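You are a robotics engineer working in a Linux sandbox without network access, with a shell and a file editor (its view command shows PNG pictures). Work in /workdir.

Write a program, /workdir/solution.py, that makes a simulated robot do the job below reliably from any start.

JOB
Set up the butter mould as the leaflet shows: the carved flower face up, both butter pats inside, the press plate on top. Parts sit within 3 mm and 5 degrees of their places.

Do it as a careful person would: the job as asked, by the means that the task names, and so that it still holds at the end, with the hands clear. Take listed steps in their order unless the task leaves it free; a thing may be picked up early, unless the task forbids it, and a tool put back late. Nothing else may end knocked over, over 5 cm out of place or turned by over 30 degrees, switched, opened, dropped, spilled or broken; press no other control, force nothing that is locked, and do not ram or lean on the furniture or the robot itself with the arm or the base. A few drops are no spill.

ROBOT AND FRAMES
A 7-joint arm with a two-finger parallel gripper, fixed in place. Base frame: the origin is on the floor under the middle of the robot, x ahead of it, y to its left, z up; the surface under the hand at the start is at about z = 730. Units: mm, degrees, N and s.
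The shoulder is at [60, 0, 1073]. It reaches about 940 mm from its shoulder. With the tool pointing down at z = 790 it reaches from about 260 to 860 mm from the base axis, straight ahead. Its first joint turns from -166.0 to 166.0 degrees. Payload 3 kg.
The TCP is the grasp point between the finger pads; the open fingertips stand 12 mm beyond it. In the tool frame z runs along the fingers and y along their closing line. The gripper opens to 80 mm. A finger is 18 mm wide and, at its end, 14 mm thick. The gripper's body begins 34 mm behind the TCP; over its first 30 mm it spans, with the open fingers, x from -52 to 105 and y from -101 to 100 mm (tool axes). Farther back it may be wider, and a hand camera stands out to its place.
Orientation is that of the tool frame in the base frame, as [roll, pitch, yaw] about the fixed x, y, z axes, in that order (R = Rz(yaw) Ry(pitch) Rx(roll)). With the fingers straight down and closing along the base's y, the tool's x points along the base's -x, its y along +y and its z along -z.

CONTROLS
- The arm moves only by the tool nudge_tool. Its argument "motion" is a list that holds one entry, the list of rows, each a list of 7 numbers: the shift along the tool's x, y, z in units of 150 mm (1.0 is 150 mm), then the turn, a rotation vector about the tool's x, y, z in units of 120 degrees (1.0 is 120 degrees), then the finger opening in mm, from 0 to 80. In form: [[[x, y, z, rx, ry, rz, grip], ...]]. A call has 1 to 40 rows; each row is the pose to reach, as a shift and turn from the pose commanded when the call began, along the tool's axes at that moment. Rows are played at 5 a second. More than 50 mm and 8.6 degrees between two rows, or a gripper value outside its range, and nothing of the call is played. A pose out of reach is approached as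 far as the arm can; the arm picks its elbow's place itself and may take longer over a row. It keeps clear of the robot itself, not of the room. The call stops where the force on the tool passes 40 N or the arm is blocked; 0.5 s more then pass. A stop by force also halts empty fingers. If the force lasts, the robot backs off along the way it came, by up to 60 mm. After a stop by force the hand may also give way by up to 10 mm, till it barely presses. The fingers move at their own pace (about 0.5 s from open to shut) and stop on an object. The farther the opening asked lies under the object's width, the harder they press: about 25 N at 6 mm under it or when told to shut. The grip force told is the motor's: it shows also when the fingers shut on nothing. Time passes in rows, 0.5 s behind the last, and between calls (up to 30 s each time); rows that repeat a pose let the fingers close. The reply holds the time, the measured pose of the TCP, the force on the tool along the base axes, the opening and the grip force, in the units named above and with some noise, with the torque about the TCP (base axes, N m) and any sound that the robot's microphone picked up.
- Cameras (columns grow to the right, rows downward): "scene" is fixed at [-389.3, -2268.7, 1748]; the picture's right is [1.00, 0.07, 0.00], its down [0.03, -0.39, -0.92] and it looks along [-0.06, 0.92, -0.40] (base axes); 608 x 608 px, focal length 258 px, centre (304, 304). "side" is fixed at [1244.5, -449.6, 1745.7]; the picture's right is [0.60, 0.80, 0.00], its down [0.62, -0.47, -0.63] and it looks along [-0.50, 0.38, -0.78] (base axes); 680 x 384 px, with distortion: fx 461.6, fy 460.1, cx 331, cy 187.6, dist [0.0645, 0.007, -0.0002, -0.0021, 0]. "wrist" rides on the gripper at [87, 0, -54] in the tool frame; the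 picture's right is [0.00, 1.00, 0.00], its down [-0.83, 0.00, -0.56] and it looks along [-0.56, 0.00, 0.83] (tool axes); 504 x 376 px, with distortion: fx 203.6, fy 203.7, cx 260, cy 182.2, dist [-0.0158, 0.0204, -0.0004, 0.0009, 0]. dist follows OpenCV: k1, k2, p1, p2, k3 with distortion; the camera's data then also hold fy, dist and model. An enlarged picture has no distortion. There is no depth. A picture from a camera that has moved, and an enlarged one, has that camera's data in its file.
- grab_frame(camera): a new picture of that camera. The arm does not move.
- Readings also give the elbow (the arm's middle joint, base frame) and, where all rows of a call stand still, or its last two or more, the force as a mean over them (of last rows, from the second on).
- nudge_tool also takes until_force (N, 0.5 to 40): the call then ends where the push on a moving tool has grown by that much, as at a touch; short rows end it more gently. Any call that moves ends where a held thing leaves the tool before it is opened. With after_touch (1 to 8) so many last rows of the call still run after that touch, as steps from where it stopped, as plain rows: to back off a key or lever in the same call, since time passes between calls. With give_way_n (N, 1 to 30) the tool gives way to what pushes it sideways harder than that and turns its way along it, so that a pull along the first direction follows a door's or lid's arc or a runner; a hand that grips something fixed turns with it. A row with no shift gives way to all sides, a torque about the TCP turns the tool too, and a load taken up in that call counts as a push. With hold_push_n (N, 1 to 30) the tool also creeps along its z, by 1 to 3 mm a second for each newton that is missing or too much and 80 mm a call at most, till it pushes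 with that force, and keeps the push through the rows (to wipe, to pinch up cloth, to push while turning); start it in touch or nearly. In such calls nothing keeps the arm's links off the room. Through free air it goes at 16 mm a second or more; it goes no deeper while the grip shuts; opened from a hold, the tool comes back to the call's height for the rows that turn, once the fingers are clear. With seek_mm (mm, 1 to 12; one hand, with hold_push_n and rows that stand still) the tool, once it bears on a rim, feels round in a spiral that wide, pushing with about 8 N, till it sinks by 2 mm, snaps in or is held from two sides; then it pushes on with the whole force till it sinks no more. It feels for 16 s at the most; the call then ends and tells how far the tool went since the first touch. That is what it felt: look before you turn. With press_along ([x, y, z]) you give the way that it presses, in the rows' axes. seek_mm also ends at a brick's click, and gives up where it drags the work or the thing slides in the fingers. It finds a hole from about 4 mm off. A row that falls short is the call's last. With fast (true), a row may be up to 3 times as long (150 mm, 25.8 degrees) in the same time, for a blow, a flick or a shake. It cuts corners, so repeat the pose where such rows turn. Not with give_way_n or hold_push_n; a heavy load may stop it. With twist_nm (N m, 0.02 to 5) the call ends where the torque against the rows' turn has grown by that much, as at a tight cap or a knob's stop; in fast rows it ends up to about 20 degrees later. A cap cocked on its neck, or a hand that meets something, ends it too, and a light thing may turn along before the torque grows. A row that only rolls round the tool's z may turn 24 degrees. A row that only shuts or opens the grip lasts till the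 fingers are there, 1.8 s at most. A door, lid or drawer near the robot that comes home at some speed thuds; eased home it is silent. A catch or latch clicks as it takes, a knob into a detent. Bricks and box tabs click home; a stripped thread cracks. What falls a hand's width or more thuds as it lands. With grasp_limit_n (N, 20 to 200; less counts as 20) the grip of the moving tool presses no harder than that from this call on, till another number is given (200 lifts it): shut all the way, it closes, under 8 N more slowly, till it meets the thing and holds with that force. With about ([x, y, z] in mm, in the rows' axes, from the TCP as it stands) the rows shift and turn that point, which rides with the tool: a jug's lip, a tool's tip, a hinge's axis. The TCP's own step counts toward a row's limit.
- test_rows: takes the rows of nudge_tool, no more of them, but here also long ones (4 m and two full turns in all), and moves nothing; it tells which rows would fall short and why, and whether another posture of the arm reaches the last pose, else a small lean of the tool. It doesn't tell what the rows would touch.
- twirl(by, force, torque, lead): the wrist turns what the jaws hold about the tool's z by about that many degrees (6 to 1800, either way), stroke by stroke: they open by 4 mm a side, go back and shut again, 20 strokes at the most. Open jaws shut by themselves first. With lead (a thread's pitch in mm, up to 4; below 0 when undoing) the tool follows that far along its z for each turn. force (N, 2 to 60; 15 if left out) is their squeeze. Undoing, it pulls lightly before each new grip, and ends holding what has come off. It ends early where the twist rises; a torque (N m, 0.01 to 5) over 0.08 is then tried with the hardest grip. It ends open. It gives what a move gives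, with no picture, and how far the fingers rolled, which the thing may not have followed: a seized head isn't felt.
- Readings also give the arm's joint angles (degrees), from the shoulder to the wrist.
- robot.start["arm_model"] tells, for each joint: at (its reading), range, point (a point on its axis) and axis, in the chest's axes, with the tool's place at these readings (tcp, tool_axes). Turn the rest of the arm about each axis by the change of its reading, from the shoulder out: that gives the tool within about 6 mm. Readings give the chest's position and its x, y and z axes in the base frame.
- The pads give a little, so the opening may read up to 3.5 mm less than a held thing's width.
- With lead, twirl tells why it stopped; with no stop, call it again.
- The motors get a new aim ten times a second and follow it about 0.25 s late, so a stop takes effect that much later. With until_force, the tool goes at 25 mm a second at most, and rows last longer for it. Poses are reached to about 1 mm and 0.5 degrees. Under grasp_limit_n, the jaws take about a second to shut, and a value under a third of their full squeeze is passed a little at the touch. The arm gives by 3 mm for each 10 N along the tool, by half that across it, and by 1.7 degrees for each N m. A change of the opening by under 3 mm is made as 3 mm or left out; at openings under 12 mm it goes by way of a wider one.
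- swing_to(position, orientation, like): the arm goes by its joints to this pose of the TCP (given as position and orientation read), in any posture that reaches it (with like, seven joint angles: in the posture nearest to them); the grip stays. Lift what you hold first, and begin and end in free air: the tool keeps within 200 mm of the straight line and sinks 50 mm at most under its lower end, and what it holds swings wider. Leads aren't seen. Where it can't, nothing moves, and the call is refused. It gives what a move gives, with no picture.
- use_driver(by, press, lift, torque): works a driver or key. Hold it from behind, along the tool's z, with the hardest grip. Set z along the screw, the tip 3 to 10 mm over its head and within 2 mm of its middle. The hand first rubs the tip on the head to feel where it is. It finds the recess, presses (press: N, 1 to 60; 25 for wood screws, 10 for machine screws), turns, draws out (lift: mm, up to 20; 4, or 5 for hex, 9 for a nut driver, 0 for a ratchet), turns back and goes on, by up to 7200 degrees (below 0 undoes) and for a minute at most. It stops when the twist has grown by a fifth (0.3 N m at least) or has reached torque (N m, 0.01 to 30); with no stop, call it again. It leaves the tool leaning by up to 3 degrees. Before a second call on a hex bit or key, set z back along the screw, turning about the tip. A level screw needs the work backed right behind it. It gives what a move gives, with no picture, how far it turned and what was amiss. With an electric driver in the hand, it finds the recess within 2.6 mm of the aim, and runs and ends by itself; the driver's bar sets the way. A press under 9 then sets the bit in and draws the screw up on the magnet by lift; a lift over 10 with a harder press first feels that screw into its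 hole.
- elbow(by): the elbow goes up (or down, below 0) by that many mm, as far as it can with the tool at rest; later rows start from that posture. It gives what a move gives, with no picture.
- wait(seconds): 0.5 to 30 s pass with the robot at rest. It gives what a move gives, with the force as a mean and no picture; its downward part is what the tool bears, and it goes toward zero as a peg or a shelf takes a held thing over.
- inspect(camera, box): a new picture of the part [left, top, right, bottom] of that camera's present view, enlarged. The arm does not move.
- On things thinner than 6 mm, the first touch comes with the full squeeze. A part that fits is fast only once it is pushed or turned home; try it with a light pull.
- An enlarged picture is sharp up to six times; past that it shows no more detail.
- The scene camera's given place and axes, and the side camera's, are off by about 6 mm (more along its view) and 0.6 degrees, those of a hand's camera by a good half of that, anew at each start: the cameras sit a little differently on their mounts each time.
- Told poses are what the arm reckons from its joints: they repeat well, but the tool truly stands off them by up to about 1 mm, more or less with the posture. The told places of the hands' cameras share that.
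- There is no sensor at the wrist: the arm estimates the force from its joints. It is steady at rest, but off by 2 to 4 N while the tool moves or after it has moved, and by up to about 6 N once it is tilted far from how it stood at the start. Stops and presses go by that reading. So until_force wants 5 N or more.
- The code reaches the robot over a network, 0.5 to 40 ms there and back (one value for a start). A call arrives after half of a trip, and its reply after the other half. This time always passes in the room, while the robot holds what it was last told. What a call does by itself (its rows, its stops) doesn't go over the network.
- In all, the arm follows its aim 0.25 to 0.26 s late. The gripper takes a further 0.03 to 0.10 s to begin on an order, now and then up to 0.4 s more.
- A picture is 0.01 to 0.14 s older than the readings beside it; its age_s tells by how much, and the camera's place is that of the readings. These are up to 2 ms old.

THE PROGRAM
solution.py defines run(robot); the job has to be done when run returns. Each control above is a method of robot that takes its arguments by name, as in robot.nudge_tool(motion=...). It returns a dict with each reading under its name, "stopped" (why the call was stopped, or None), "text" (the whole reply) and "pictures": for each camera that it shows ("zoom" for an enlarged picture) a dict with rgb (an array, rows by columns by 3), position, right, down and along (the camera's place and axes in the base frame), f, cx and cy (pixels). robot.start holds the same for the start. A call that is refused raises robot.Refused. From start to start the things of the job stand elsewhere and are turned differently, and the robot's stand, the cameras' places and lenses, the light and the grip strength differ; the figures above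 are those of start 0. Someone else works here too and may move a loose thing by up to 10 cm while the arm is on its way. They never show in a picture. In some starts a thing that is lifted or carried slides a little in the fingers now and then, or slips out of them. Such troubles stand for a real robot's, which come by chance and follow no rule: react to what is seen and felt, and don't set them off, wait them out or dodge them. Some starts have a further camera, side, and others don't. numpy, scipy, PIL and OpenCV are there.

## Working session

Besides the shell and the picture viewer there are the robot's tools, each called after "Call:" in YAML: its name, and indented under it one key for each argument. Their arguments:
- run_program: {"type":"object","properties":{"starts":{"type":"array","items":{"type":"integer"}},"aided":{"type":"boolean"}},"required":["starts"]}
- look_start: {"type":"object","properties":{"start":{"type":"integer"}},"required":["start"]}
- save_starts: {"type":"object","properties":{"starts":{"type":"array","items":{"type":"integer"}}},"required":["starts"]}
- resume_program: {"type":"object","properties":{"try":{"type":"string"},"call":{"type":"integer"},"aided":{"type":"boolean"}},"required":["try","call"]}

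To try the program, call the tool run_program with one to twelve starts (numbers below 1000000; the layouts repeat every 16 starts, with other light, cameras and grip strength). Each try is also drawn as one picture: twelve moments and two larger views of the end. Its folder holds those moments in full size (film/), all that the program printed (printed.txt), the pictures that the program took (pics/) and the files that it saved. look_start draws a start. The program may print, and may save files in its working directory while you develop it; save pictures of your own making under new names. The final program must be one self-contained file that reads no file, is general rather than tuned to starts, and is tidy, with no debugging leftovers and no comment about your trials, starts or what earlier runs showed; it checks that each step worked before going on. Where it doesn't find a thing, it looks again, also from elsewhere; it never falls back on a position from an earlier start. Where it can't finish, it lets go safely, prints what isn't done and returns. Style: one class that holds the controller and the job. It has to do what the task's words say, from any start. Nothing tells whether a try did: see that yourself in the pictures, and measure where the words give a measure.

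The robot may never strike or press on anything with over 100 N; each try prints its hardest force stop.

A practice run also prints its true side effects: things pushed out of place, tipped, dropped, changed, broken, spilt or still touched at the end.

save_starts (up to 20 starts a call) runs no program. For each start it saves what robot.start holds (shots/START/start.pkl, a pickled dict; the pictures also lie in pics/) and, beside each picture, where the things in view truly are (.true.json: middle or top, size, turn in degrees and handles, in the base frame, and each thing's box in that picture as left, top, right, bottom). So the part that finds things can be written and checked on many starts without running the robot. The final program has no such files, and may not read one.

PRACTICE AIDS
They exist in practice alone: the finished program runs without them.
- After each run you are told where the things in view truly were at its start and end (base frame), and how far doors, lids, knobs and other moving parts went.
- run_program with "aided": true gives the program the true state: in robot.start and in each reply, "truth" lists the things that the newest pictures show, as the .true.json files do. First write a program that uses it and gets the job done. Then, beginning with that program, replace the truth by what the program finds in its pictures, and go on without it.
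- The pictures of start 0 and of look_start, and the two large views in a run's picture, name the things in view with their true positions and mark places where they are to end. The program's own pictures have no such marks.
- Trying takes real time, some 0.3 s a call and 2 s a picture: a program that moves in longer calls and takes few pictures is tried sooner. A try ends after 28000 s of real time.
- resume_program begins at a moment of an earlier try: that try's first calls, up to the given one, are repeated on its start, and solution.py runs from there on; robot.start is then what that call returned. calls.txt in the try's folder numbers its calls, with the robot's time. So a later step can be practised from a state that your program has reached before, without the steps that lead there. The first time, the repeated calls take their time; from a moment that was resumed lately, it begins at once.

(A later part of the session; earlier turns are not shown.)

```bash
cd /workdir && cat src/fit.py
```

```text
# ---------------------------------------------------------------- the hand

def hand_boxes(gap, lens):
    """The hand in the tool frame, for a finger opening and the camera's place."""
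    half = gap / 2
    boxes = [box(-18, 18, -101, 101, -46, -34), box(-23, 23, -101, 101, -75, -46),
             box(-33, 33, -101, 101, -112, -75), box(-55, 55, -70, 70, -260, -112),
             box(-52, -30, -16, 16, -82, -46), box(23, 80, -6, 6, -102, -68)]
    for s in BOTH:
        boxes += [box(-9, 9, s * half, s * (half + 14), -7, 12),
                  box(-10, 10, s * (half + 6), s * (half + 19), -15, -7),
                  box(-11, 11, s * (half + 10), s * (half + 25), -34, -15)]
    return np.array([*boxes, box(-13, 21, -13, 13, -30, 6) + lens])


# ---------------------------------------------------------------- fitting shapes to pictures

def project(view, points):
    seen = carry(inverse(view.camera), points)
    return view.centre + view.f * seen[..., :2] / np.maximum(seen[..., 2:], 1.0)


def sample(image, pixels):
    """The image's values at a 2-D array of pixels; zero outside the picture."""
    pixels = pixels.astype(np.float32)
    return cv2.remap(image, pixels[..., 0], pixels[..., 1], cv2.INTER_LINEAR)


def values_at(view, image, points):
    """An image's values at points that its view shows."""
    columns, rows = np.rint(project(view, points)).astype(int).T
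    return image[rows, columns]


def likeness(tints, colour):
    """How well each tint fits a colour, from 0 to 1."""
    red, blue, least, most = colour
    light = tints[..., 2] - np.clip(tints[..., 2], least, most)
    width = 0.08 + 0.08 * abs(red)
    return np.exp(-0.5 * (((tints[..., 0] - red) / width) ** 2 + ((tints[..., 1] - blue) / 0.09) ** 2
                          + (light / 0.08) ** 2))


def visible(view, points, bodies):
    """Tells which points the view shows, given the bodies that may hide them."""
    pixels = project(view, points)
    shown = ((pixels > 6) & (pixels < np.array(view.image.shape[1::-1]) - 7)).all(1)
    for body in [*bodies, view.hand]:
        back = inverse(body.pose)
        eye, hidden = carry(back, view.camera[:3, 3]), np.flatnonzero(shown)
        for boxes in (body.shape.bounds[None], body.shape.boxes):
            if len(hidden):
                enter, leave = ray_spans(eye, carry(back, points[hidden]) - eye, boxes)
                hidden = hidden[((enter < leave) & (enter < 1) & (leave > 0)).any(1)]
        shown[hidden] = False
    return shown


def outline(view, shape, place, frame, bodies):
    """The edges of a shape that a view shows.

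    For each edge point: its pixel, the outward normal there, how far it moves along that normal
    for a step of the shape in the given frame, the pixels per mm, and how much it counts.
    """
    corner, along, face1, face2 = shape.edges.transpose(1, 0, 2)
    outward = unit(face1 + face2)
    core = corner - shape.bevel * (face1 + face2)
    sight = unit(carry(inverse(place), view.camera[:3, 3]) - core)
    facing = np.array([(sight * face1).sum(1), (sight * face2).sum(1)])
    rim = facing.min(0) < 0.05
    grazing = unit(np.cross(along, sight))
    grazing *= np.sign((grazing * outward).sum(1))[:, None]
    points = carry(place, core + shape.bevel * np.where(rim[:, None], grazing, outward))
    keep = (facing.max(0) > 0.08) & (np.abs((sight * along).sum(1)) < 0.97) & (rim | (shape.bevel < 2))
    keep[keep] = visible(view, carry(place, (corner + 0.5 * outward)[keep]),
                         [*bodies, Record(shape=shape, pose=place)])
    points, to_camera = points[keep], view.camera[:3, :3]
    seen = carry(inverse(view.camera), points)
    along = along[keep] @ place[:3, :3].T @ to_camera
    tangent = unit(along[:, :2] - seen[:, :2] / seen[:, 2:] * along[:, 2:])
    normal = np.c_[-tangent[:, 1], tangent[:, 0]]
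    scale = view.f / seen[:, 2]
    pull = np.c_[normal, -(normal * seen[:, :2]).sum(1) / seen[:, 2]] @ to_camera.T * scale[:, None]
    sign = np.where((pull @ place[:3, :3] * outward[keep]).sum(1) < 0, -1.0, 1.0)[:, None]
    pull = sign * pull @ frame[:3, :3]
    slope = np.c_[pull, np.radians(np.cross(carry(inverse(frame), points), pull))]
    lit = ((np.array([face1, face2]) @ place[2, :3] > 0.6) & (facing > 0.08)).any(0)
    return Record(view=view, pixels=project(view, points), normal=sign * normal, slope=slope, scale=scale,
                  weight=np.select([lit & rim, lit, rim], [1.0, 0.7, 0.5], 0.25)[keep])


def outlines(views, shape, place, frame, bodies):
    lines = [outline(view, shape, place, frame, bodies) for view in views]
    return [line for line in lines if len(line.pixels) > 2]


def edge_strength(line, reach):
    """The colour step at each whole-pixel offset up to reach along an outline's normals, and its peaks."""
    offsets = np.arange(-reach - 1, reach + 2.0)[None, :, None] * line.normal[:, None]
    aside = line.normal[:, None, ::-1] * [-1, 1]
    limit = np.array(line.view.image.shape[1::-1]) - 1
    colours = sum(sample(line.view.image, np.clip(line.pixels[:, None] + offsets + k * aside, 0, limit))
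                  for k in (-2, 0, 2)) / 3
    level = gaussian_filter1d(colours, 6, axis=1)[:, 1:-1] + 20
    strength = np.linalg.norm((colours[:, 2:] - colours[:, :-2]) / level, axis=-1) / 2
    peak = strength >= maximum_filter1d(strength, 3, axis=1)
    peak[:, [0, -1]] = False
    return strength, peak * strength ** 2 / (strength ** 2 + 0.02 ** 2)


def search(views, shape, place, frame, spread, bodies, rounds=(3000, 1200, 600, 600, 400, 400)):
    """Tries many steps of the given spread; returns the pose whose edges meet the most, and its score."""
    random = np.random.default_rng(0)
    lines = outlines(views, shape, place, frame, bodies)
    if not lines:
        return place, 0.0
    slope = np.vstack([line.slope for line in lines]).astype(np.float32)
    scale = np.median(np.concatenate([line.scale for line in lines]))
    weight = np.concatenate([line.weight for line in lines])
    reach = int(np.clip(3 * np.linalg.norm(slope * spread, axis=1).max(), 6, 90))
    peaks = np.vstack([edge_strength(line, reach)[1] for line in lines])
    peaks = np.pad(peaks - 0.5 * gaussian_filter1d(peaks, 4 * scale, axis=1), ((0, 0), (1, 1)))
    mean, cover = np.zeros(6), np.diag(np.square(spread))
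    for count in rounds:
        width = np.sqrt(np.median((slope @ cover * slope).sum(1)))
        blur = max(0.3 * width, 0.4 * scale, 1.0)
        field = np.minimum(gaussian_filter1d(peaks, blur, axis=1) * blur * 2.5, 1.0)
        steps = random.multivariate_normal(mean, cover, count)
        index = np.clip(np.rint(steps.astype(np.float32) @ slope.T).astype(int) + reach + 1, 0, 2 * reach + 2)
        met = field[np.arange(len(slope)), index] @ weight / (weight.sum() + 4)
        score = met - 0.004 * ((steps / spread) ** 2).sum(1)
        best = steps[np.argsort(-score)[:25]]
        mean, cover = best[:8].mean(0), np.cov(best.T) + 0.1 * cover
    return frame @ from_step(best[0]) @ inverse(frame) @ place, score.max()


def refine(views, shape, place, expected, frame, spread, bodies):
    """Draws the shape onto the nearest edges, held to the expected pose by the given spread.

    Returns a body, with the share of its outline that lies on edges, the mean distance that is left
    to them and the fit's information matrix.
    """
    support, error, points, information = 0.0, 1.0, 0, np.zeros((6, 6))
    hold = 1 / np.square(spread)
    for window in (1.5, 1.0, 0.7, 0.6):
        information, pull, hits = np.zeros((6, 6)), np.zeros(6), []
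        for line in outlines(views, shape, place, frame, bodies):
            width = np.maximum(window * line.scale, 1.2)
            reach = int(2 * width.max() + 2)
            strength, peaks = edge_strength(line, reach)
            offsets = np.arange(-reach, reach + 1)
            choice = peaks * np.sqrt(strength) * np.exp(-0.5 * (offsets / width[:, None]) ** 2)
            rows, at = np.arange(len(choice)), choice.argmax(1).clip(1, 2 * reach - 1)
            before, here, after = (strength[rows, at + k] for k in (-1, 0, 1))
            curve = np.minimum(2 * (before + after - 2 * here), -1e-6)
            offset = offsets[at] + np.clip((before - after) / curve, -0.5, 0.5)
            weight = line.weight * peaks[rows, at] / (1 + (offset / width) ** 2) ** 2 / (0.36 * (1 + line.scale ** 2))
            information += line.slope.T @ (line.slope * weight[:, None])
            pull += line.slope.T @ (weight * offset)
            hits.append([peaks[rows, at] * (np.abs(offset) < 1.3 * width), line.weight,
                         np.minimum(np.abs(offset) / line.scale, 1), line.weight * line.scale * peaks[rows, at] + 1e-9])
        if not hits:
            break
        hit, counts, miss, sharpness = np.hstack(hits)
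        support, error, points = np.average(hit, weights=counts), np.average(miss, weights=sharpness), len(hit)
        strayed = to_step(inverse(frame) @ place @ inverse(expected) @ frame)
        step = np.linalg.solve(information + np.diag(hold), pull - hold * strayed)
        place = frame @ from_step(step) @ inverse(frame) @ place
    return Record(shape=shape, pose=place, support=support, error=error, points=points, information=information)


def fit(views, shape, expected, spread, bodies, frame=None):
    """Finds a shape near its expected pose. The spread tells how far off that may be, along and
    about the axes of the frame, which is the shape's own at its middle if none is given."""
    frame = expected @ pose(shape.middle) if frame is None else frame
    spread = np.array(spread, float)
    place = search(views, shape, expected, frame, spread, bodies)[0]
    if spread.max() > 3:
        place = search(views, shape, place, frame, np.minimum(spread, np.maximum(spread / 4, 1)), bodies)[0]
    return refine(views, shape, place, expected, frame, spread, bodies)


def calibrate(views, sole):
    """The camera's true place on its mount and the sole's pose, from views of the sole from all round."""
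    fits = [fit([view], SOLE, sole, (6, 6, 4, 0.5, 0.5, 1.5), [], sole) for view in views]
    fits = [(view, refine([view], SOLE, found.pose, found.pose, sole, (10, 10, 10, 3, 3, 3), []))
            for view, found in zip(views, fits) if found.support > 0.5]
    if len(fits) < 4:
        return None
    wobble = np.diag(np.square([0.3, 0.3, 0.3, 0.05, 0.05, 0.05]))
    weights = [np.linalg.cholesky(np.linalg.inv(4 * np.linalg.inv(found.information + 1e-3 * np.eye(6)) + wobble)).T
               for _, found in fits]

    def misfit(steps):
        mount, back = from_step(steps[:6]), inverse(sole @ from_step(steps[6:]))
        errors = [weight @ to_step(back @ view.told @ mount @ inverse(view.camera) @ found.pose)
                  for weight, (view, found) in zip(weights, fits)]
        height = sole[2, 3] + steps[8] - TABLE_HEIGHT - BOARD_THICKNESS
        return np.concatenate([*errors, steps[:6] / [4, 4, 4, 0.4, 0.4, 0.4], steps[9:11] / 0.05, [height / 2]])

    steps = least_squares(misfit, np.zeros(12), loss="soft_l1", f_scale=2).x
    return from_step(steps[:6]), sole @ from_step(steps[6:])


# ---------------------------------------------------------------- finding things

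def find_work_board(view):
    """The best match for the blue work board in a view, and the share of it that matches."""
    cell, level = 5.0, TABLE_HEIGHT + BOARD_THICKNESS
    line = np.arange(-1200, 1200, cell)
    pixels = project(view, lattice(line, line, [level])).reshape(len(line), -1, 2)
    tint = view.tints[..., 1] - view.tints[..., 0]
    fingers = carry(view.hand.pose, lattice([11], (-60, -56, 56, 60), range(-32, -16, 2)))
    blue = np.clip((tint - np.median(values_at(view, tint, fingers)) - 0.12) / 0.15, 0, 1).astype(np.float32)
    blue, other = sample(blue, pixels), sample(1 - blue, pixels)
    near = np.arange(-420, 421, cell)
    best = (-np.inf, None)
    for yaw in range(0, 180, 3):
        x, y, _ = np.abs(carry(turn("z", -yaw), lattice(near, near, [0]))).T.reshape(3, len(near), -1)
        kernel = np.select([(x < 125) & (y < 65), (x < 380) & (y < 140), (x < 405) & (y < 175)], [-0.5, 1, -0.6])
        score = (cv2.filter2D(blue, -1, kernel, borderType=cv2.BORDER_CONSTANT)
                 - 0.3 * cv2.filter2D(other, -1, kernel.clip(0), borderType=cv2.BORDER_CONSTANT))
        if score.max() > best[0]:
            middle = line[list(np.unravel_index(score.argmax(), score.shape))]
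            facing_away = abs(wrap(yaw + 90 - heading(middle))) < 90
            best = score.max(), shift(*middle, level) @ turn("z", yaw if facing_away else yaw - 180)
    return best[1], best[0] * cell ** 2 / (760 * 280)


def camera_pose(picture):
    axes = Rotation.from_matrix(np.array([picture["right"], picture["down"], picture["along"]]).T)
    return pose(picture["position"], axes.as_matrix())


def upward_tints(views, body, bodies):
    """The colours of a body's upward faces, for each view that shows them."""
    shape = body.shape
    points = shape.skin + 0.3 * shape.normals
    within = inside(shape.skin - 4 * shape.normals, shape.boxes + [[0.5], [-0.5]])
    points = carry(body.pose, points[within & (shape.normals @ body.pose[2, :3] > 0.6)])
    tints = [values_at(view, view.tints, points[visible(view, points, [*bodies, body])]) for view in views]
    return [some for some in tints if len(some) > 3]


def shows_carving(views, body, bodies):
    """Whether the flower shows on the side of a plate that carries it, and not on the other; None if neither is seen."""
    verdicts = []
    for view, (height, outward) in product(views, ((14.3, 1), (-0.3, -1))):
        points = carry(body.pose, lattice(range(-20, 21, 2), range(-20, 21, 2), [height]))
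        shown = visible(view, points, [*bodies, body])
        if shown.mean() > 0.5 and outward * unit(view.camera[:3, 3] - points[0]) @ body.pose[:3, 2] > 0.35:
            light = values_at(view, view.tints[..., 2], points[shown])
            verdicts.append(((light < np.percentile(light, 70) - 0.25).mean() > 0.08) == (outward > 0))
    return np.mean(verdicts) >= 0.5 if verdicts else None


def shows_knob(views, place, bodies):
    points = carry(place, lattice((-7, 0, 7), (-7, 0, 7), (KNOB_HEIGHT - 4, KNOB_HEIGHT + 4)))
    tints = np.vstack([values_at(view, view.tints, points[visible(view, points, bodies)]) for view in views])
    return len(tints) > 0 and likeness(tints, COLOURS["knob"]).mean() > 0.25


def looks_like(kind, views, body, bodies):
    """How well the colours at a body's place fit a kind of part, from 0 to 1."""
    if kind == "press" and not shows_knob(views, body.pose, bodies):
        return 0.0
    if kind == "flower":
        face_up = max((body.pose @ turned for turned in own_turns(kind, NEARLY_SAME[kind])), key=lambda place: place[2, 2])
        if shows_carving(views, body, bodies) is np.False_ or face_up[2, 2] > 0.9 and shows_knob(views, face_up, bodies):
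            return 0.0
    return max((likeness(some, COLOURS[kind]).mean() for some in upward_tints(views, body, bodies)), default=0.0)


def sightings(kind, views, board, bodies):
    """The places on and round the work board where a kind's colour shows, the likeliest first."""
    cell, size = 6.0, np.ptp(SHAPES[kind].bounds, axis=0).max()
    xs, ys, zs = np.arange(-540, 600, cell), np.arange(-380, 230, cell), (6, 24, 42, 76, 108)
    points = carry(board, lattice(xs, ys, zs))
    match, count = np.ones(len(points)), np.zeros(len(points), int)
    for view in views:
        like = likeness(view.tints, COLOURS[kind])
        if kind in PALE_WOOD:
            scale = view.f / (view.camera[2, 3] - board[2, 3])
            wide, narrow = (np.ones([int(length * scale)] * 2, np.uint8) for length in (100, 36))
            standing_out = cv2.morphologyEx(view.tints[..., 2], cv2.MORPH_TOPHAT, wide)
            like *= np.clip(standing_out / 0.1 - 1.4, 0, 1)
            like = cv2.morphologyEx(like, cv2.MORPH_CLOSE, narrow)
        shown = visible(view, points, bodies)
        match[shown] = np.minimum(match[shown], values_at(view, like, points[shown]))
        count += shown & (unit(view.camera[:3, 3] - points)[:, 2] > 0.65)
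    match = (match * np.array([0, 0.3, 1])[count.clip(0, 2)]).reshape(len(xs), len(ys), -1).max(2)
    density = cv2.GaussianBlur(match, (0, 0), 0.3 * size / cell) - 0.6 * cv2.GaussianBlur(match, (0, 0), size / cell)
    plan, places = lattice(xs, ys), []
    while len(places) < 5 and density.max() > 0.02:
        places.append(plan[density.argmax()])
        density[(np.linalg.norm(plan - places[-1], axis=1) < 0.5 * size).reshape(density.shape)] = 0
    return [carry(board, [x, y, 0]) for x, y in places]


def shortlist(views, shape, guesses, spread, bodies):
    """The few poses, searched for round many guessed ones, whose outlines meet the most edges."""
    for keep in (5 + len(guesses) // 15, 3):
        tried = [search(views, shape, guess, pose(carry(guess, shape.middle)), np.array(spread, float), bodies,
                        (1200, 400, 300, 200)) for guess in guesses]
        guesses = [place for place, _ in sorted(tried, key=lambda trial: -trial[1])[:keep]]
    return guesses


def best_fit(kind, views, guesses, spread, bodies):
    """The best fit of a part near some poses or their near likenesses; None if none looks like the part."""
    shape, found = SHAPES[kind], []
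    for guess, turned in product(guesses, own_turns(kind, NEARLY_SAME.get(kind, []))):
        body = fit(views, shape, guess @ turned, spread, bodies, pose(carry(guess, shape.middle)))
        body.colour = looks_like(kind, views, body, bodies)
        body.score = body.support + 0.3 * body.colour - 0.3 * body.error
        taken = any(np.linalg.norm(middle_of(body) - middle_of(other)) < 9 for other in bodies if hasattr(other, "kind"))
        if body.support > 0.6 and body.points > 30 and body.colour > 0.4 and not taken:
            found.append(body)
    return max(found, key=lambda body: body.score, default=None)


def identify(kind, views, guesses, spread, bodies):
    """Fits a part from the most promising of many guessed poses."""
    return best_fit(kind, views, shortlist(views, SHAPES[kind], guesses, spread, bodies), np.minimum(spread, 3), bodies)


def find_shifted(views, shape, place, bodies):
    """The best fit of a large thing that may have been slid from its place."""
    steps = lattice(range(-120, 121, 30), range(-120, 121, 30), range(-30, 31, 15))
    guesses = [place @ shift(x, y) @ turn("z", yaw) for x, y, yaw in steps if np.hypot(x, y) < 130]
    fits = [fit(views, shape, guess, (4, 4, 1, 0.2, 0.2, 2), bodies)
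            for guess in shortlist(views, shape, guesses, (14, 14, 1, 0.2, 0.2, 6), bodies)]
    return max(fits, key=lambda found: found.support * min(found.points, 100))
```

```bash
cd /workdir && cat src/plan.py
```

```text
# ---------------------------------------------------------------- the arm's reach

DOWN = np.diag([-1.0, 1.0, -1.0])
UPPER_ARM, FOREARM, FOREARM_KINK, WRIST_OFFSET, FLANGE = 326.6, 392.8, 12.1, 88.0, 207.0
FULL_STRETCH, ROLL_RANGE = 711.0, (-200.0, 114.0)


def posture(tools, shoulder):
    """How the arm stands for tool poses, with its elbow up.

    Gives the distance from shoulder to wrist, the sines of the wrist's bend in the arm's plane and out of it,
    the last joint's angle, and coordinates to move by: position, tilt, and a yaw that never jumps.
    """
    axis = tools[..., :3, 2]
    wrist = hub = tools[..., :3, 3] - FLANGE * axis - shoulder
    for _ in range(4):
        stretch, ahead = np.sqrt(dot(wrist, wrist)), unit(wrist * [1, 1, 0])
        corner = np.arccos(np.clip((FOREARM ** 2 + stretch ** 2 - UPPER_ARM ** 2) / (2 * FOREARM * stretch), -1, 1))
        climb = np.arcsin(wrist[..., 2:] / stretch) - corner - np.radians(FOREARM_KINK)
        hinge, left = np.cross(np.cos(climb) * ahead + np.sin(climb) * UP, axis), np.cross(UP, ahead)
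        bend = dot(hinge, left)
        outward = unit(np.cross(axis, hinge + np.maximum(0.15 - bend, 0) * left))
        wrist = hub - WRIST_OFFSET * outward
    roll = wrap(heading((-outward[..., None, :] @ tools[..., :3, :3])[..., 0, :] * [1, -1, 0]) + 45) - 45
    tilt = unit(np.cross(-UP, axis)) * np.degrees(np.arccos(np.clip(-axis[..., 2:], -1, 1)))
    front = heading(Rotation.from_rotvec(-tilt, degrees=True).apply(-tools[..., :3, 0]))
    yaw = heading(hub) - roll
    coordinates = np.concatenate([tools[..., :3, 3], tilt, (yaw + wrap(front - yaw))[..., None]], -1)
    return Record(coordinates=coordinates, roll=roll, stretch=np.linalg.norm(wrist, axis=-1), bend=bend[..., 0],
                  skew=np.abs(dot(axis, left))[..., 0])


def strain(tools, shoulder):
    """A cost that grows near the arm's limits and is infinite past them."""
    arm = posture(tools, shoulder)
    spare = np.array([(arm.roll - ROLL_RANGE[0]) / 30, (ROLL_RANGE[1] - arm.roll) / 30,
                      (FULL_STRETCH - arm.stretch) / 15, (arm.stretch - 230) / 50,
                      (arm.bend + np.maximum(0.3 - 3 * arm.skew, -0.1)) / 0.25])
    return np.where(spare.min(0) < 0, np.inf, 1.3 * np.maximum(1 - spare, 0).sum(0) + np.abs(arm.roll) / 300)


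def route(start, end, shoulder, stride):
    """Poses from one to another, at most a stride and a few degrees apart."""
    first, last = (posture(tool, shoulder).coordinates for tool in (start, end))
    way = last - first
    angle = np.linalg.norm(way[3:6]) + abs(way[6])
    count = int(np.ceil(max(np.linalg.norm(way[:3]) / stride, angle / min(stride / 4, 8), 1)))
    return [from_step(at[:6]) @ turn("z", at[6]) @ pose(rotation=DOWN) for at in np.linspace(first, last, count + 1)[1:]]


# ---------------------------------------------------------------- free space

MAP_CORNER, MAP_SIZE = np.array([-700, -520]), (1400, 1000)


def height_map(board, bodies):
    """The height of the highest thing over each square mm on and round the work board."""
    heights = np.full(MAP_SIZE, -BOARD_THICKNESS, np.float32)
    for body in bodies:
        corners = carry(inverse(board), corners_of(body))[:, :2] - MAP_CORNER
        low, high = (np.clip(np.rint(end), 0, MAP_SIZE).astype(int) for end in (corners.min(0), corners.max(0) + 1))
        to_body, above = inverse(body.pose) @ board, 500
        starts = carry(to_body, lattice(*map(np.arange, low + MAP_CORNER, high + MAP_CORNER), [above]))
        enter, leave = ray_spans(starts.astype(np.float32), -to_body[:3, 2].astype(np.float32),
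                                 body.shape.boxes.astype(np.float32))
        patch = heights[low[0]:high[0], low[1]:high[1]]
        np.maximum(patch, np.where(enter < leave, above - enter, -np.inf).max(1).reshape(patch.shape), out=patch)
    return Record(board=board, heights=heights)


def widened(ground, margin):
    """A height map in which everything is wider by a margin."""
    disc = cv2.getStructuringElement(cv2.MORPH_ELLIPSE if margin < 10 else cv2.MORPH_RECT, (2 * margin + 1,) * 2)
    return Record(board=ground.board, heights=cv2.dilate(ground.heights, disc))


def headroom(ground, frames, points):
    """For each frame, the least height over the ground of the points that ride with it."""
    frames = (inverse(ground.board) @ frames).astype(np.float32)
    placed = frames[..., :3, :3] @ points.T.astype(np.float32) + frames[..., :3, 3:]
    x, y = (np.clip(np.rint(placed[..., k, :]) - MAP_CORNER[k], 0, MAP_SIZE[k] - 1).astype(int) for k in (0, 1))
    return (placed[..., 2, :] - ground.heights[x, y]).min(-1)


@lru_cache(maxsize=100)
def hand_points(gap, lens):
    """Points on the hand's outside, closer together on its lower end."""
    boxes = hand_boxes(gap, lens)
    fine, coarse = surface(boxes, 9)[0], surface(boxes, 25)[0]
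    return np.vstack([fine[fine[:, 2] > -60], coarse[coarse[:, 2] <= -60]])


def free_spots(ground, near, shoulder, count):
    """Some level, empty places on the work board or before it, the handiest first."""
    places = lattice(range(-330, 400, 30), range(-290, 60, 20))
    x, y = (places - MAP_CORNER).astype(int).T
    patches = [ground.heights[i - 45:i + 45, j - 45:j + 45] for i, j in zip(x, y)]
    places = carry(ground.board, np.c_[places, ground.heights[x, y]])
    crowding = widened(ground, 90).heights[x, y] + widened(ground, 160).heights[x, y]
    reach = np.linalg.norm((places - shoulder)[:, :2], axis=1)
    spots = []
    for at in np.argsort(np.linalg.norm(places - near, axis=1) + 3 * np.abs(reach - 500) + 2 * crowding):
        if len(spots) < count and np.ptp(patches[at]) < 1 and all(np.linalg.norm(places[at] - spot) > 90 for spot in spots):
            spots.append(places[at])
    return spots


# ---------------------------------------------------------------- grips

# The ways to hold each part: the closing line, the width there, and the middle of that width.
HOLDS = {
    "flower": [(Y, 54, 0), (Z, 14, 7)],
    "side": [(Y, 12, 0), (Z, 76, 38)],
    "end": [(X, 10, 0), (Y, 65, 0), (Z, 66, 33)],
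    "clamp": [(X, 16, 0), (Y, 12, 47), (Y, 12, -47), (Z, 28, 38)],
    "pat": [(Y, 50, 0), (X, 49, 0), (Z, 42, 21)],
    "press": [(turn("z", angle)[:3, 0], 32, 0) for angle in range(0, 180, 30)],
}
HALF_WAY = {"flower": "y", "side": "y", "clamp": "x"}
PAD = lattice(np.linspace(-7.5, 7.5, 6), [0], np.linspace(-5, 10.5, 9))


@lru_cache(maxsize=None)
def grips_for(kind, hold, up):
    """Tool poses in a part's frame for one of its holds, coming from about the given side, and their costs."""
    shape, (closing, width, middle), up = SHAPES[kind], HOLDS[kind][hold], np.array(up)
    across, top = np.cross(closing, up), (shape.bounds @ up).max()
    if kind == "press":
        places = np.array([(KNOB_HEIGHT - 1) * Z])
    else:
        sideways = np.arange(0, np.ptp(shape.bounds @ across) / 2 - 4, 7)
        places = middle * closing + shape.middle @ across * across + lattice(
            np.r_[-sideways[:0:-1], sideways], top + np.r_[6:-12:-1.5, -12:-38:-5]) @ [across, up]
    pitches = np.arange(-60, 61, 7.5)
    turns = Rotation.from_rotvec(pitches[:, None] * closing, degrees=True).as_matrix()
    grips = np.tile(np.eye(4), (len(places), len(pitches), 2, 1, 1))
    grips[..., :3, :3] = turns[:, None] @ [np.c_[-s * across, s * closing, -up] for s in BOTH]
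    grips[..., :3, 3] = places[:, None, None]
    grips = grips.reshape(-1, 4, 4)
    if kind == "press":
        return grips, np.zeros(len(grips))
    pads = (grips[:, :3, :3] @ PAD.T + grips[:, :3, 3:]).transpose(0, 2, 1)
    core = shape.bounds + np.array([[1], [-1]]) * min(shape.bevel, 3) * (1 - np.abs(closing))
    faces = [pads + s * (width / 2 - 0.5) * closing for s in BOTH]
    cover = np.min([(inside(face, shape.boxes) & inside(face, core[None])).mean(1) for face in faces], axis=0)
    cost = 4 * (1 - cover) + np.abs(top - grips[:, :3, 3] @ up - 22) / 40
    enough = cover > (0.27 if up[2] > 0 else 0.15)
    return grips[enough], cost[enough]


def effort(tools, middle, shoulder):
    """The cost of tool poses for holding a part with the given middle: the arm's strain, the tilt and the lever."""
    tilt = np.degrees(np.arccos(np.clip(-tools[..., 2, 2], -1, 1)))
    lever = np.linalg.norm((tools[..., :3, 3] - middle)[..., :2], axis=-1)
    arm = np.maximum(strain(tools, shoulder), strain(shift(z=70) @ tools, shoulder))
    return np.where(tilt > 62, np.inf, arm + tilt / 36 + (tilt / 70) ** 2 + lever / 50)


def with_margins(ground, least=2):
    return widened(ground, least), widened(ground, 7)


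def way_out(closing):
    """The most upward direction square to a closing line."""
    return unit(UP - closing[2] * closing)


def own_ground(part, closing):
    """The height map of a part alone, as fingers meet it that come in square to one of its closing lines."""
    closing = part.pose[:3, :3] @ closing
    away = way_out(closing)
    return height_map(pose(middle_of(part) - 300 * away, np.c_[closing, np.cross(away, closing), away]), [part])


def room_for(tools, grounds, gaps, lens):
    """For each tool pose the best of some finger openings, widest first, and a cost for want of room."""
    costs = []
    for gap, price in zip(gaps, (0, 0.3, 1.2)):
        hand = hand_points(gap, lens)
        free = np.all([headroom(narrow, tools, hand) > 1.2 for narrow, _ in grounds], axis=0)
        tight = np.any([headroom(wide, tools, hand[hand[:, 2] < -10]) < 5 for _, wide in grounds], axis=0)
        costs.append(np.where(free, price, np.inf) + tight)
    return np.array(gaps)[np.argmin(costs, axis=0)], np.min(costs, axis=0)


def best_placing(shape, grips, costs, width, targets, grounds, shoulder, lens):
    """The cheapest pair of one of some grips and one of some poses to set a part down in."""
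    best = Record(cost=np.inf)
    for target in targets:
        totals = costs + effort(target @ grips, carry(target, shape.middle), shoulder)
        some = np.flatnonzero(totals < best.cost)
        if len(some):
            gaps, extra = room_for(target @ grips[some], [grounds], np.minimum([width + 12, width + 7], 80), lens)
            at = (totals[some] + extra).argmin()
            if totals[some[at]] + extra[at] < best.cost:
                best = Record(cost=totals[some[at]] + extra[at], choice=some[at], target=target, release=gaps[at])
    return best


def plan_transfer(part, targets, ground, shoulder, lens):
    """The best way to take a part from where it is to one of some target poses; None if there is none.

    The ground is the height map without the part. A board in a rack may be made to lean.
    """
    best, ground, up = Record(cost=np.inf), with_margins(ground), upward_axis(part.pose)
    for (hold, (closing, width, _)), lean in product(enumerate(HOLDS[part.kind]), (0, 3, -3, 5, -5, 7, -7)):
        fitting = [target for target in targets if abs(closing @ target[2, :3]) < 0.5]
        if abs(closing @ part.pose[2, :3]) > 0.8 or not fitting or abs(lean) > (best.cost if part.racked else 0):
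            continue
        top = upward_axis(part.pose * np.r_[1 - np.abs(closing), 1]) if part.kind != "press" else Z
        sides = {tuple(side) for side in (top, *map(upward_axis, fitting)) if side @ top > -0.5}
        grips, costs = map(np.concatenate, zip(*(grips_for(part.kind, hold, side) for side in sides)))
        tools = part.pose @ from_step(np.r_[0, 0, 0, lean * np.cross(closing, up)]) @ grips
        costs = costs + abs(lean) + effort(tools, middle_of(part), shoulder)
        order, grounds = np.argsort(costs), [ground, with_margins(own_ground(part, closing), 1)]
        for batch in np.array_split(order, len(order) // 300 + 1):
            if not costs[batch[0]] < best.cost:
                break
            gaps = np.minimum(width + 2.4 * abs(lean) + np.r_[24, 14, 8], 80)
            gaps, extra = room_for(tools[batch], grounds, gaps, lens)
            plan = best_placing(part.shape, grips[batch], costs[batch] + extra, width, fitting, ground, shoulder, lens)
            if plan.cost < best.cost:
                best, at = plan, batch[plan.choice]
                best.grip, best.tool, best.width, best.opening = grips[at], tools[at], width, gaps[plan.choice]
    return best if np.isfinite(best.cost) else None


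def spare_places(part, stances, ground, shoulder, count=5):
    """Poses in which a part could stand on a few free spots."""
    level = pose(rotation=ground.board[:3, :3])
    spots = free_spots(ground, middle_of(part), shoulder, count)
    places = np.array([resting(part.shape, level @ turn("z", yaw) @ stance, spot)
                       for spot, stance, yaw in product(spots, stances, range(0, 360, 45))]).reshape(-1, 4, 4)
    return places[headroom(widened(ground, 15), places, part.shape.skin) > -1]


def with_alike(kind, places):
    return [place @ turned for place, turned in product(places, alike(kind))]


def next_stances(part):
    """The stances that bring a part one step nearer to upright: on its end, if it can't be righted at once."""
    on_end = [turn(HALF_WAY[part.kind], angle) for angle in (90, -90) if part.kind in HALF_WAY]
    if on_end and not upright(part) and not upward_axis(on_end[0]) @ upward_axis(part.pose):
        return on_end
    return [np.eye(4)]


def handy_places(part, stances, ground, shoulder, lens):
    """Spare places for a part; if it is not upright there, only those from which it is easy to take further."""
    places, costs = spare_places(part, stances, ground, shoulder, 2), []
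    for place in places:
        there = Record(kind=part.kind, shape=part.shape, pose=place, racked=False)
        if upright(there):
            return with_alike(part.kind, spare_places(part, stances, ground, shoulder))
        targets = with_alike(part.kind, spare_places(there, next_stances(there), ground, shoulder, 1))
        plan = plan_transfer(there, targets, ground, shoulder, lens)
        costs.append(plan.cost if plan else np.inf)
    return with_alike(part.kind, places[np.array(costs) < min(costs, default=0) + 1.5])


def plan_slide(part, ground, shoulder, lens, target=None):
    """How to slide a low part with the fingertips on its top; None if there is no way.

    It goes to a target, or else to where the hand has room to grip it. The ground is the height map without it.
    """
    up, sizes = upward_axis(part.pose), np.ptp(part.shape.bounds, axis=0)
    height, (narrow, long) = sizes @ np.abs(up), np.sort(sizes[up == 0])
    if height > narrow + 2 or part.kind == "press":
        return None
    along, centre = np.eye(3)[(sizes * (up == 0)).argmax()], pose(middle_of(part))
    top = part.pose @ pose(part.shape.middle + height / 2 * up, np.c_[np.cross(up, along), along, -up])
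    tools = np.array([top @ turn("z", yaw) @ turn("y", pitch) @ shift(9 * np.sign(pitch), 0, -12)
                      for pitch, yaw in product((0, 15, -15), (0, 180))])
    tools = tools[np.argsort(effort(tools, middle_of(part), shoulder))]
    if target is None:
        steps = lattice(range(-240, 241, 20), range(-240, 241, 20), [0], [0], [0], range(-90, 91, 30))
        steps = steps[np.argsort(np.linalg.norm(steps * [1, 1, 0, 0, 0, 3], axis=1))[1:]]
        ends = centre @ np.array([from_step(step) for step in steps]) @ inverse(centre)
        grips = np.array([ends @ top @ turn("z", 90) @ shift(share * long, 0, min(height - 15, 0))
                          for share in (-0.15, 0.15)]).reshape(-1, 4, 4)
        roomy = headroom(widened(ground, 12), grips, hand_points(80, lens)) > 0
        steps = steps[(roomy & (posture(grips, shoulder).stretch < FULL_STRETCH - 15)).reshape(2, -1).any(0)]
    else:
        steps = to_step(inverse(centre) @ target @ inverse(part.pose) @ centre)[None] * [1, 1, 0, 0, 0, 1]
    opening = np.clip(long - 56, 0, 70)
    skin, hand, grounds = carry(part.pose, part.shape.skin), hand_points(opening, lens), with_margins(ground)
    for step in steps:
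        shares = np.linspace(0, 1, int(max(np.linalg.norm(step[:2]) / 8, abs(step[5]) / 4)) + 2)
        moves = centre @ np.array([from_step(step * share) for share in shares]) @ inverse(centre)
        if target is None and headroom(grounds[0], moves[2:], skin).min(initial=0) < -4:
            continue
        for way in moves @ tools[:, None]:
            if np.isfinite(strain(way, shoulder)).all() and headroom(grounds[target is None], way, hand).min() > 2:
                return Record(way=way, opening=opening, moves=moves)
    return None
```

```bash
cd /workdir && sed -n 1,380p src/job.py
```

```text
# ---------------------------------------------------------------- the job

# The leaflet's steps, each with its seats in the mould's frame.
STEPS = {
    "flower": [shift(z=30)],
    "side": [shift(0, 34, 20) @ turn("z", 180), shift(0, -34, 20)],
    "end": [shift(59.5 * s, 0, 30) for s in BOTH],
    "clamp": [shift(84 * s, 0, 60) for s in BOTH],
    "pat": [shift(26.5 * s, 0, 44) for s in BOTH],
    "press": [shift(z=86)],
}
NAMES = {"flower": "flower plate", "side": "side board", "end": "end board", "clamp": "clamp",
         "pat": "butter pat", "press": "press plate"}
HIDDEN_BY = {"flower": "side", "end": "press", "pat": "press"}

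# How far a part may seem to be from its seat, in mm and degrees. Slots hold all but the last two in place.
TOLERANCE = {**dict.fromkeys(STEPS, (3.6, 4.5)), "pat": (2.3, 4.0), "press": (2.8, 4.0)}

# How each part finds its way in: the sway along and across the mould, then stations of (offset
# across, height over the seat, tilt). A tilted part enters with one end, which then guides the other.
ENTRIES = {
    "flower": ((1.2, 1.2), [(0, 9, 0), (0, 3, 0)]),
    "side": ((1.5, 1.2), [(-2.5, 16, 0), (0, 12.5, 0), (0, 6, 0)]),
    "end": ((1.5, 0), [(-1.5, 73, -6), (-1.5, 66, -6), (1.2, 65, -6), (1.2, 60, -2), (0, 57, 0)]),
    "clamp": ((1.5, 0), [(1, 42, -5), (1, 24, -5), (-1, 23, -5), (-1, 18, 0), (0, 15, 0), (0, 8, 0)]),
    "pat": ((0, 0), [(0, 57, 0), (0, 48, 0)]),
    "press": ((1.5, 1.2), [(0, 14, 0), (0, 6, 0)]),
}
PAT_FALL = 26.0
RACK_SLOTS = {"side": [shift(-255, y, 2) for y in (27, 83)], "end": [shift(x, -75, 2) for x in (-262, -318)]}

# The ways in which a fallen part may lie, and the stance on end by which it can be brought upright.
FALLEN = [turn("x", 0), turn("x", 90), turn("x", -90), turn("x", 180), turn("y", 90), turn("x", 113)]
FIRM_SQUEEZE, SOFT_SQUEEZE = 8.0, 3.0
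FIRM_PUSH, SOFT_PUSH = 8.0, 5.0
TOUCH, PATIENCE = 7.0, 14


def way_in(kind, attempt):
    """A part's poses in its seat's frame from above the rim to just inside; they vary with the attempt."""
    sway, stations = (np.array(values, float) for values in ENTRIES[kind])
    if attempt % 2 and stations[:, 2].any():
        stations *= (-1, 1, -1)
    star = np.array([(0, 0), (1, 1), (0, 0), (-1, -1), (0, 0), (1, -1), (0, 0), (-1, 1)]) * sway * min(1 + attempt / 4, 1.8)
    heights = np.arange(stations[0, 1], stations[-1, 1], -0.25 if sway.any() else -5)
    offsets, tilts = (np.interp(-heights, -stations[:, 1], stations[:, column]) for column in (0, 2))
    way = [shift(*star[row % 8]) @ shift(0, y, z) @ turn("x", tilt) for row, (y, z, tilt) in enumerate(zip(offsets, heights, tilts))]
    return [*way, shift(z=stations[-1, 1])]


class ButterMould:
    """Holds what is known of the work place, moves the arm and does the job.

    A step that goes wrong raises RuntimeError; the job then takes stock and goes on from what it sees.
    """

    def __init__(self, robot):
        self.robot, start = robot, robot.start
        self.read(start)
        self.aim, self.opening = self.tool, 80.0
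        picture = start["pictures"]["wrist"]
        self.optics = Record(f=picture["f"], centre=np.array([picture["cx"], picture["cy"]]),
                             size=np.array(picture["rgb"].shape[1::-1]))
        self.mount, self.mount_error = inverse(self.tool) @ camera_pose(picture), np.eye(4)
        self.lens = tuple(self.mount[:3, 3])
        self.shoulder = start["chest position"] + start["arm_model"]["point"][0] @ np.array(start["chest axes"])
        self.sole_tint = np.zeros(3, np.float32)
        self.board = self.leaflet = self.sole = self.held = self.grip = self.width = None
        self.parts = []

    # ------------------------------------------------------------ moving

    def read(self, reply):
        self.tool = pose(reply["position"], Rotation.from_euler("xyz", reply["orientation"], degrees=True).as_matrix())
        self.gap, self.swivel = reply["finger_gap"], reply["joint angles"][2]

    def play(self, path, **limits):
        """Plays a short path in one call. Returns whether a touch ended it."""
        rows = [[*(to_step(inverse(self.aim) @ at) / ([150] * 3 + [120] * 3)).tolist(), float(self.opening)]
                for at in path]
        reply = self.robot.nudge_tool(motion=[rows + rows[-1:]], **limits)
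        self.read(reply)
        distance, angle = apart(path[-1], self.tool)
        trust = 1 if reply["stopped"] or distance > 2.5 or angle > 1.5 else 0.3
        self.aim = path[-1] @ from_step(trust * to_step(inverse(path[-1]) @ self.tool))
        if self.held and ("left the tool" in str(reply["stopped"]) or self.gap < self.opening + 1):
            part, self.held = self.held, None
            self.lose(part, "slipped out of the fingers")
        if reply["stopped"] and "until_force" not in limits:
            raise RuntimeError(f"the arm was stopped: {reply['stopped']}")
        if not reply["stopped"] and "hold_push_n" not in limits and (distance > 10 or angle > 4):
            raise RuntimeError("the arm fell short of a pose")
        return bool(reply["stopped"])

    def move(self, *targets, stride=35.0, **limits):
        """Goes straight from pose to pose. Returns whether a touch ended the way."""
        path = []
        for start, end in zip([self.aim, *targets], targets):
            path += route(start, end, self.shoulder, stride)
        return any(self.play(path[at:at + 20], **limits) for at in range(0, len(path), 20))

    def feel(self, *targets, force=TOUCH):
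        """Moves slowly until a touch. Returns whether there was one."""
        return self.move(*targets, stride=6, until_force=force)

    def rise(self, height, stride=6):
        self.move(shift(z=height) @ self.aim, stride=stride)

    def set_opening(self, opening):
        self.opening = opening
        self.play([self.aim] * 4)

    def cross(self, target):
        """Goes over everything in the way to a pose, or to a safe height above it."""
        points = hand_points(round(max(self.gap, self.opening)), self.lens)
        if self.held:
            points = np.vstack([points, carry(self.grip, self.held.shape.skin)])
        way = np.array([self.aim, *route(self.aim, target, self.shoulder, 12)])
        ground = widened(self.ground(self.held), 20)
        np.maximum(ground.heights, 54, out=ground.heights)
        safe = (way[:, 2, 3] - headroom(ground, way, points)).max() + (18 if self.held else 30)
        start, end = (shift(z=max(safe - at[2, 3], 0)) @ at for at in (self.aim, target))
        self.move(start, end, stride=25 if self.held else 40)
        if abs(self.swivel) > 20:
            self.read(self.robot.elbow(by=150))

    def travel(self, target):
        """Goes over everything in the way, and slowly down to a pose."""
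        self.cross(target)
        if self.aim[2, 3] > target[2, 3] + 1.5 and self.feel(target):
            raise RuntimeError("something was in the way")

    # ------------------------------------------------------------ what is known

    def bodies(self, *left_out):
        """Everything known to stand on the table."""
        known = [self.board, self.leaflet, self.sole, *self.parts]
        return [body for body in known if body and not any(body is other for other in left_out)]

    def ground(self, *left_out):
        return height_map(self.board.pose, self.bodies(*left_out))

    def seated(self, *kinds):
        return [part for part in self.parts if part.seat is not None and part.kind in kinds]

    def loose(self, *kinds):
        return [part for part in self.parts if part.seat is None and part.kind in kinds]

    def open_seats(self, kind):
        return [seat for seat in range(len(STEPS[kind])) if all(part.seat != seat for part in self.seated(kind))]

    def on_mould(self, part):
        points = carry(inverse(self.sole.pose) @ part.pose, part.shape.skin)
        return inside(points, box(-105, 105, -58, 58, 20, 300)[None]).any()

    def lacking(self):
        return [kind for kind, seats in STEPS.items() if sum(part.kind == kind for part in self.parts) < len(seats)]

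    def forget(self, part):
        self.parts = [other for other in self.parts if other is not part]

    def lose(self, part, how):
        self.forget(part)
        raise RuntimeError(f"the {NAMES[part.kind]} {how}")

    def seat_pose(self, part, seat):
        """A seat's pose, turned the way that is nearest to how a part lies."""
        quarters = own_turns(part.kind, NEARLY_SAME[part.kind] if part.kind in NEARLY_SQUARE else [])
        places = [self.sole.pose @ STEPS[part.kind][seat] @ half @ quarter
                  for half, quarter in product(alike(part.kind), quarters)]
        return min(places, key=lambda place: apart(place, part.pose)[1])

    def misfit(self, part, seat):
        """How far a part is from a seat, in mm and degrees."""
        middle = pose(part.shape.middle)
        return apart(self.seat_pose(part, seat) @ middle, part.pose @ middle)

    def note_seat(self, part):
        """Counts a part as seated if it lies within the tolerance of a seat that is open to it."""
        part.seat = None
        for seat in self.open_seats(part.kind):
            if (self.misfit(part, seat) <= TOLERANCE[part.kind]).all():
                part.seat, part.pose = seat, self.seat_pose(part, seat)

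    # ------------------------------------------------------------ seeing

    def view_of(self, picture):
        """A wrist picture made ready for fitting."""
        rgb, told = picture["rgb"].astype(np.float32), camera_pose(picture)
        red, green, blue = np.log(cv2.GaussianBlur(rgb, (0, 0), 1.2) + 4).transpose(2, 0, 1)
        hand = hand_boxes(self.gap, self.lens)[:-1] + [[-1.0], [1.0]]
        return Record(told=told, camera=told @ self.mount_error, f=picture["f"],
                      centre=np.array([picture["cx"], picture["cy"]]) - 0.5, image=cv2.GaussianBlur(rgb, (0, 0), 0.9),
                      tints=np.dstack([red - green, blue - green, green]) - self.sole_tint,
                      hand=Record(pose=self.tool, shape=Record(boxes=hand, bounds=bounds_of(hand))))

    def look(self, *bodies, points=()):
        """A view from where the hand is, enlarged to hold just the given bodies and points."""
        points, size = [*points, *(corner for body in bodies for corner in corners_of(body))], self.optics.size
        middle, half = size / 2, size / 2
        if points:
            self.optics.camera = self.tool @ self.mount @ self.mount_error
            pixels = np.clip(project(self.optics, points), 0, size)
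            half = size / 2 * np.clip(((np.ptp(pixels, axis=0) + 40) / size).max(), 0.25, 1)
            middle = np.clip((pixels.min(0) + pixels.max(0)) / 2, half, size - half)
        frame = np.rint(np.r_[middle - half, middle + half]).astype(int).tolist()
        return self.view_of(self.robot.inspect(camera="wrist", box=frame)["pictures"]["zoom"])

    def face(self, point, roll, distance, slant, pitch=0):
        """Brings the camera to look at a point, from a side given by the last joint's angle."""
        yaw = turn("z", heading(point - self.shoulder) - roll)
        sight = carry(yaw @ turn("y", -slant), -UP)
        tool = pose(point - distance * sight) @ yaw @ pose(rotation=DOWN) @ turn("y", pitch) @ inverse(pose(self.lens))
        ground, points = widened(self.ground(), 25), hand_points(80, self.lens)
        np.maximum(ground.heights, 80, out=ground.heights)
        for _ in range(60):
            stretch = posture(tool, self.shoulder).stretch
            if not 260 < stretch < FULL_STRETCH - 25:
                tool = pose(np.sign(400 - stretch) * 10 * unit((tool[:3, 3] - self.shoulder) * [1, 1, 0])) @ tool
            elif headroom(ground, tool, points) < 30:
                tool = shift(z=10) @ tool
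        self.opening = 80.0
        self.cross(tool)
        self.move(tool)

    def find_mould(self):
        """Finds the work board and the sole, and with the sole the camera's true place on the hand."""
        for bearing in (None, 0, 45, -45, 0):
            if bearing is None:
                view = self.view_of(self.robot.start["pictures"]["wrist"])
            else:
                height = TABLE_HEIGHT + 380
                self.move(shift(z=height - self.aim[2, 3]) @ self.aim, turn("z", bearing) @ pose((400, 0, height), DOWN))
                view = self.look()
            board, match = find_work_board(view)
            if match < 0.08:
                continue
            self.board = Record(shape=WORK_BOARD, pose=board)
            self.leaflet = Record(shape=LEAFLET_ZONE, pose=board @ LEAFLET_PLACE)
            self.face(board[:3, 3], 0, 400, 25)
            views = [self.look()]
            board = find_work_board(views[0])[0]
            sole = fit(views, SOLE, board @ shift(y=-10), (15, 15, 3, 0.5, 0.5, 3), [])
            if sole.support < 0.6:
                sole = find_shifted(views, SOLE, board, [])
            if sole.support < 0.6:
                continue
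            for roll, slant, pitch in ((0, 45, -20), (80, 50, -25), (70, 10, 15), (-90, 50, -25), (-90, 0, 25), (-175, 15, 0)):
                self.face(carry(sole.pose, 30 * UP), roll, 260, slant, pitch)
                views.append(self.look(sole))
            result = calibrate(views[1:], sole.pose)
            if result:
                self.mount_error, sole.pose = result
                for view in views:
                    view.camera = view.told @ self.mount_error
                board = shift(z=sole.pose[2, 3] - board[2, 3]) @ board
                self.sole, self.board = sole, fit(views, WORK_BOARD, board, (8, 8, 0.05, 0.01, 0.01, 2), [sole])
                self.sole_tint = np.median(np.vstack(upward_tints(views, sole, [])), axis=0)
                return views
        raise RuntimeError("the mould's sole was not found")

    def find_leaflet(self, views):
        """Narrows the room kept for the leaflet to where it stands, if the views show that."""
        guesses = [self.board.pose @ shift(x) for x in range(-80, 121, 40)]
        fits = [fit(views, LEAFLET, guess @ LEAFLET_PLACE, (15, 8, 0.5, 0.3, 0.3, 2), self.bodies(self.leaflet),
                    guess @ pose(LEAFLET_PLACE[:3, 3])) for guess in guesses]
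        found = max(fits, key=lambda found: found.support)
        if found.support > 0.75 and found.points > 100:
            self.leaflet = found

    def see_mould(self, views, far=False):
        """Follows the sole, and all that sits on it, to where the views show it. Returns whether they do."""
        mould, back = [self.sole, *self.seated(*STEPS)], inverse(self.sole.pose)
        shape = joined([body.shape for body in mould], [back @ body.pose for body in mould])
        others = self.bodies(*mould)
        flat = self.board.pose @ from_step(to_step(inverse(self.board.pose) @ self.sole.pose) * [1, 1, 0, 0, 0, 1])
        for spread in ((1, 1, 0.5, 0.1, 0.1, 0.4), (6, 6, 0.5, 0.1, 0.1, 3)):
            found = fit(views, shape, flat, spread, others, flat)
            if found.support > 0.7:
                break
        if far and found.support < 0.65:
            found = find_shifted(views, shape, flat, others)
        if found.support < 0.6:
            return False
        for body in mould:
            body.pose = found.pose @ back @ body.pose
        for view in views if len(views) > 1 else []:
            seen = fit([view], shape, found.pose, (1, 1, 1, 0.2, 0.2, 0.2), others)
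            if seen.support > 0.7:
                view.camera = found.pose @ inverse(seen.pose) @ view.camera
        return True

    def level(self, part, views):
        """Lays a part's pose flat on what it stands on, if the views agree with that."""
        flat = levelled(part.pose, middle_of(part))
        foot = corners_of(Record(shape=part.shape, pose=flat))[:, 2].min() - self.board.pose[2, 3]
        lack = min((height - foot for height in ((2,) if part.racked else (-BOARD_THICKNESS, 0, 30, 44))), key=abs)
        if apart(flat, part.pose)[1] < 4.5 and abs(lack) < 4:
            spread = (2, 2, 0.3, 0.2, 0.2, 2) if part.racked else (2, 2, 0.3, 0.03, 0.03, 2)
            found = fit(views, part.shape, shift(z=lack) @ flat, spread, self.bodies(part), pose(middle_of(part)))
            if found.support > part.support - 0.1:
                part.pose = found.pose

    def confirm(self, part, views, spread):
        """Fits a known part anew. Returns whether it is still there, or None if the views don't show it."""
        others = self.bodies(part)
        found = fit(views, part.shape, part.pose, spread, others, pose(middle_of(part)))
        if found.points < 20:
            return None
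        plain = found.support > 0.9 and found.points > 100
        if found.support < 0.6 or not plain and looks_like(part.kind, views, found, others) < 0.25:
            return False
        part.pose, part.support = found.pose, found.support
        return True

    def discover(self, kind, views, fallen):
        """Looks in the views for one more part of a kind, also a fallen one. Returns whether it found one."""
        bodies, board, shape = self.bodies(), self.board.pose, SHAPES[kind]
        slots = [board @ slot for slot in RACK_SLOTS.get(kind, [])]
        slots = [slot for slot in slots if all(apart(slot, part.pose)[0] > 20 for part in self.parts)]
        finds = [identify(kind, views, slots, (5, 5, 1, 1.5, 1.5, 2), bodies) if slots else None]
        if fallen and not finds[0]:
            seats = [self.sole.pose @ STEPS[kind][seat] for seat in self.open_seats(kind)]
            finds.append(identify(kind, views, seats, (6, 6, 6, 6, 6, 6), bodies))
        ground = widened(self.ground(), 8)
        for place in [] if finds[0] else sightings(kind, views, board, bodies):
            if any(found and found.score > 1.05 for found in finds):
                break
            close = sorted(views, key=lambda view: -unit(view.camera[:3, 3] - place)[2])[:4]
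            support = round(float(max(-headroom(ground, pose(place), np.zeros((1, 3))), 0)))
            guesses = [resting(shape, turn("z", yaw) @ lying, place + (height - 2) * UP) for yaw, lying, height
                       in product(range(0, 360 if fallen else 180, 15), FALLEN if fallen else FALLEN[:1], {0, support})]
            finds.append(identify(kind, close, guesses, (9, 9, 5, 6, 6, 6) if fallen else (9, 9, 4, 4, 4, 6), bodies))
        found = max(filter(None, finds), key=lambda found: found.score, default=None)
        if found:
            found.kind, found.racked, found.seat, found.aside = kind, found is finds[0], None, False
            if found.racked:
                found.pose = max((found.pose @ turned for turned in own_turns(kind, NEARLY_SAME[kind])),
                                 key=lambda place: round(abs(place[2, 2])))
            self.parts.append(found)
            self.level(found, views)
            self.note_seat(found)
        return found is not None

    def survey(self, near=None):
        """Looks round the work board until every part is accounted for, first near a point, else all over it."""
        views, board = [], self.board.pose
        zones = [carry(board, lattice((-270, 0, 270), [y], [25])) for y in (-35, -240)]
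        if near is not None:
            zones = [sorted(row, key=lambda at: np.linalg.norm(at - near)) for row in zones]
        for count, middle in enumerate([*zones[0], *zones[1]], 1):
            for roll in (70, -15, -110):
                self.face(middle, roll, 350, 20)
                views.append(self.look(points=middle + lattice((-200, 200), (-200, 200), [0]) @ board[:3, :3].T))
            for part in self.loose(*STEPS):
                if np.linalg.norm(middle_of(part) - middle) < 260:
                    there = self.confirm(part, views[-3:], (3, 3, 2, 2, 2, 3))
                    if there:
                        self.level(part, views[-3:])
                    elif there is False:
                        self.forget(part)
            if near is None and count < 3:
                continue
            for fallen in (True,) if near is not None else (False, True):
                for kind in ("side", "end", "pat", "clamp", "flower", "press"):
                    while kind in self.lacking() and self.discover(kind, views, fallen):
                        pass
            if not self.lacking():
                break
        return views

    def check_mould(self):
        """Looks at the mould from three sides; a part seen out of its place no longer counts as seated."""
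        for distance in (270, 380):
            views = []
            for roll in (60, -20, -120):
                self.face(carry(self.sole.pose, 60 * UP), roll, distance, 22)
                views.append(self.look(self.sole, *self.seated(*STEPS)) if distance < 300 else self.look())
            if self.see_mould(views, far=distance > 300):
```

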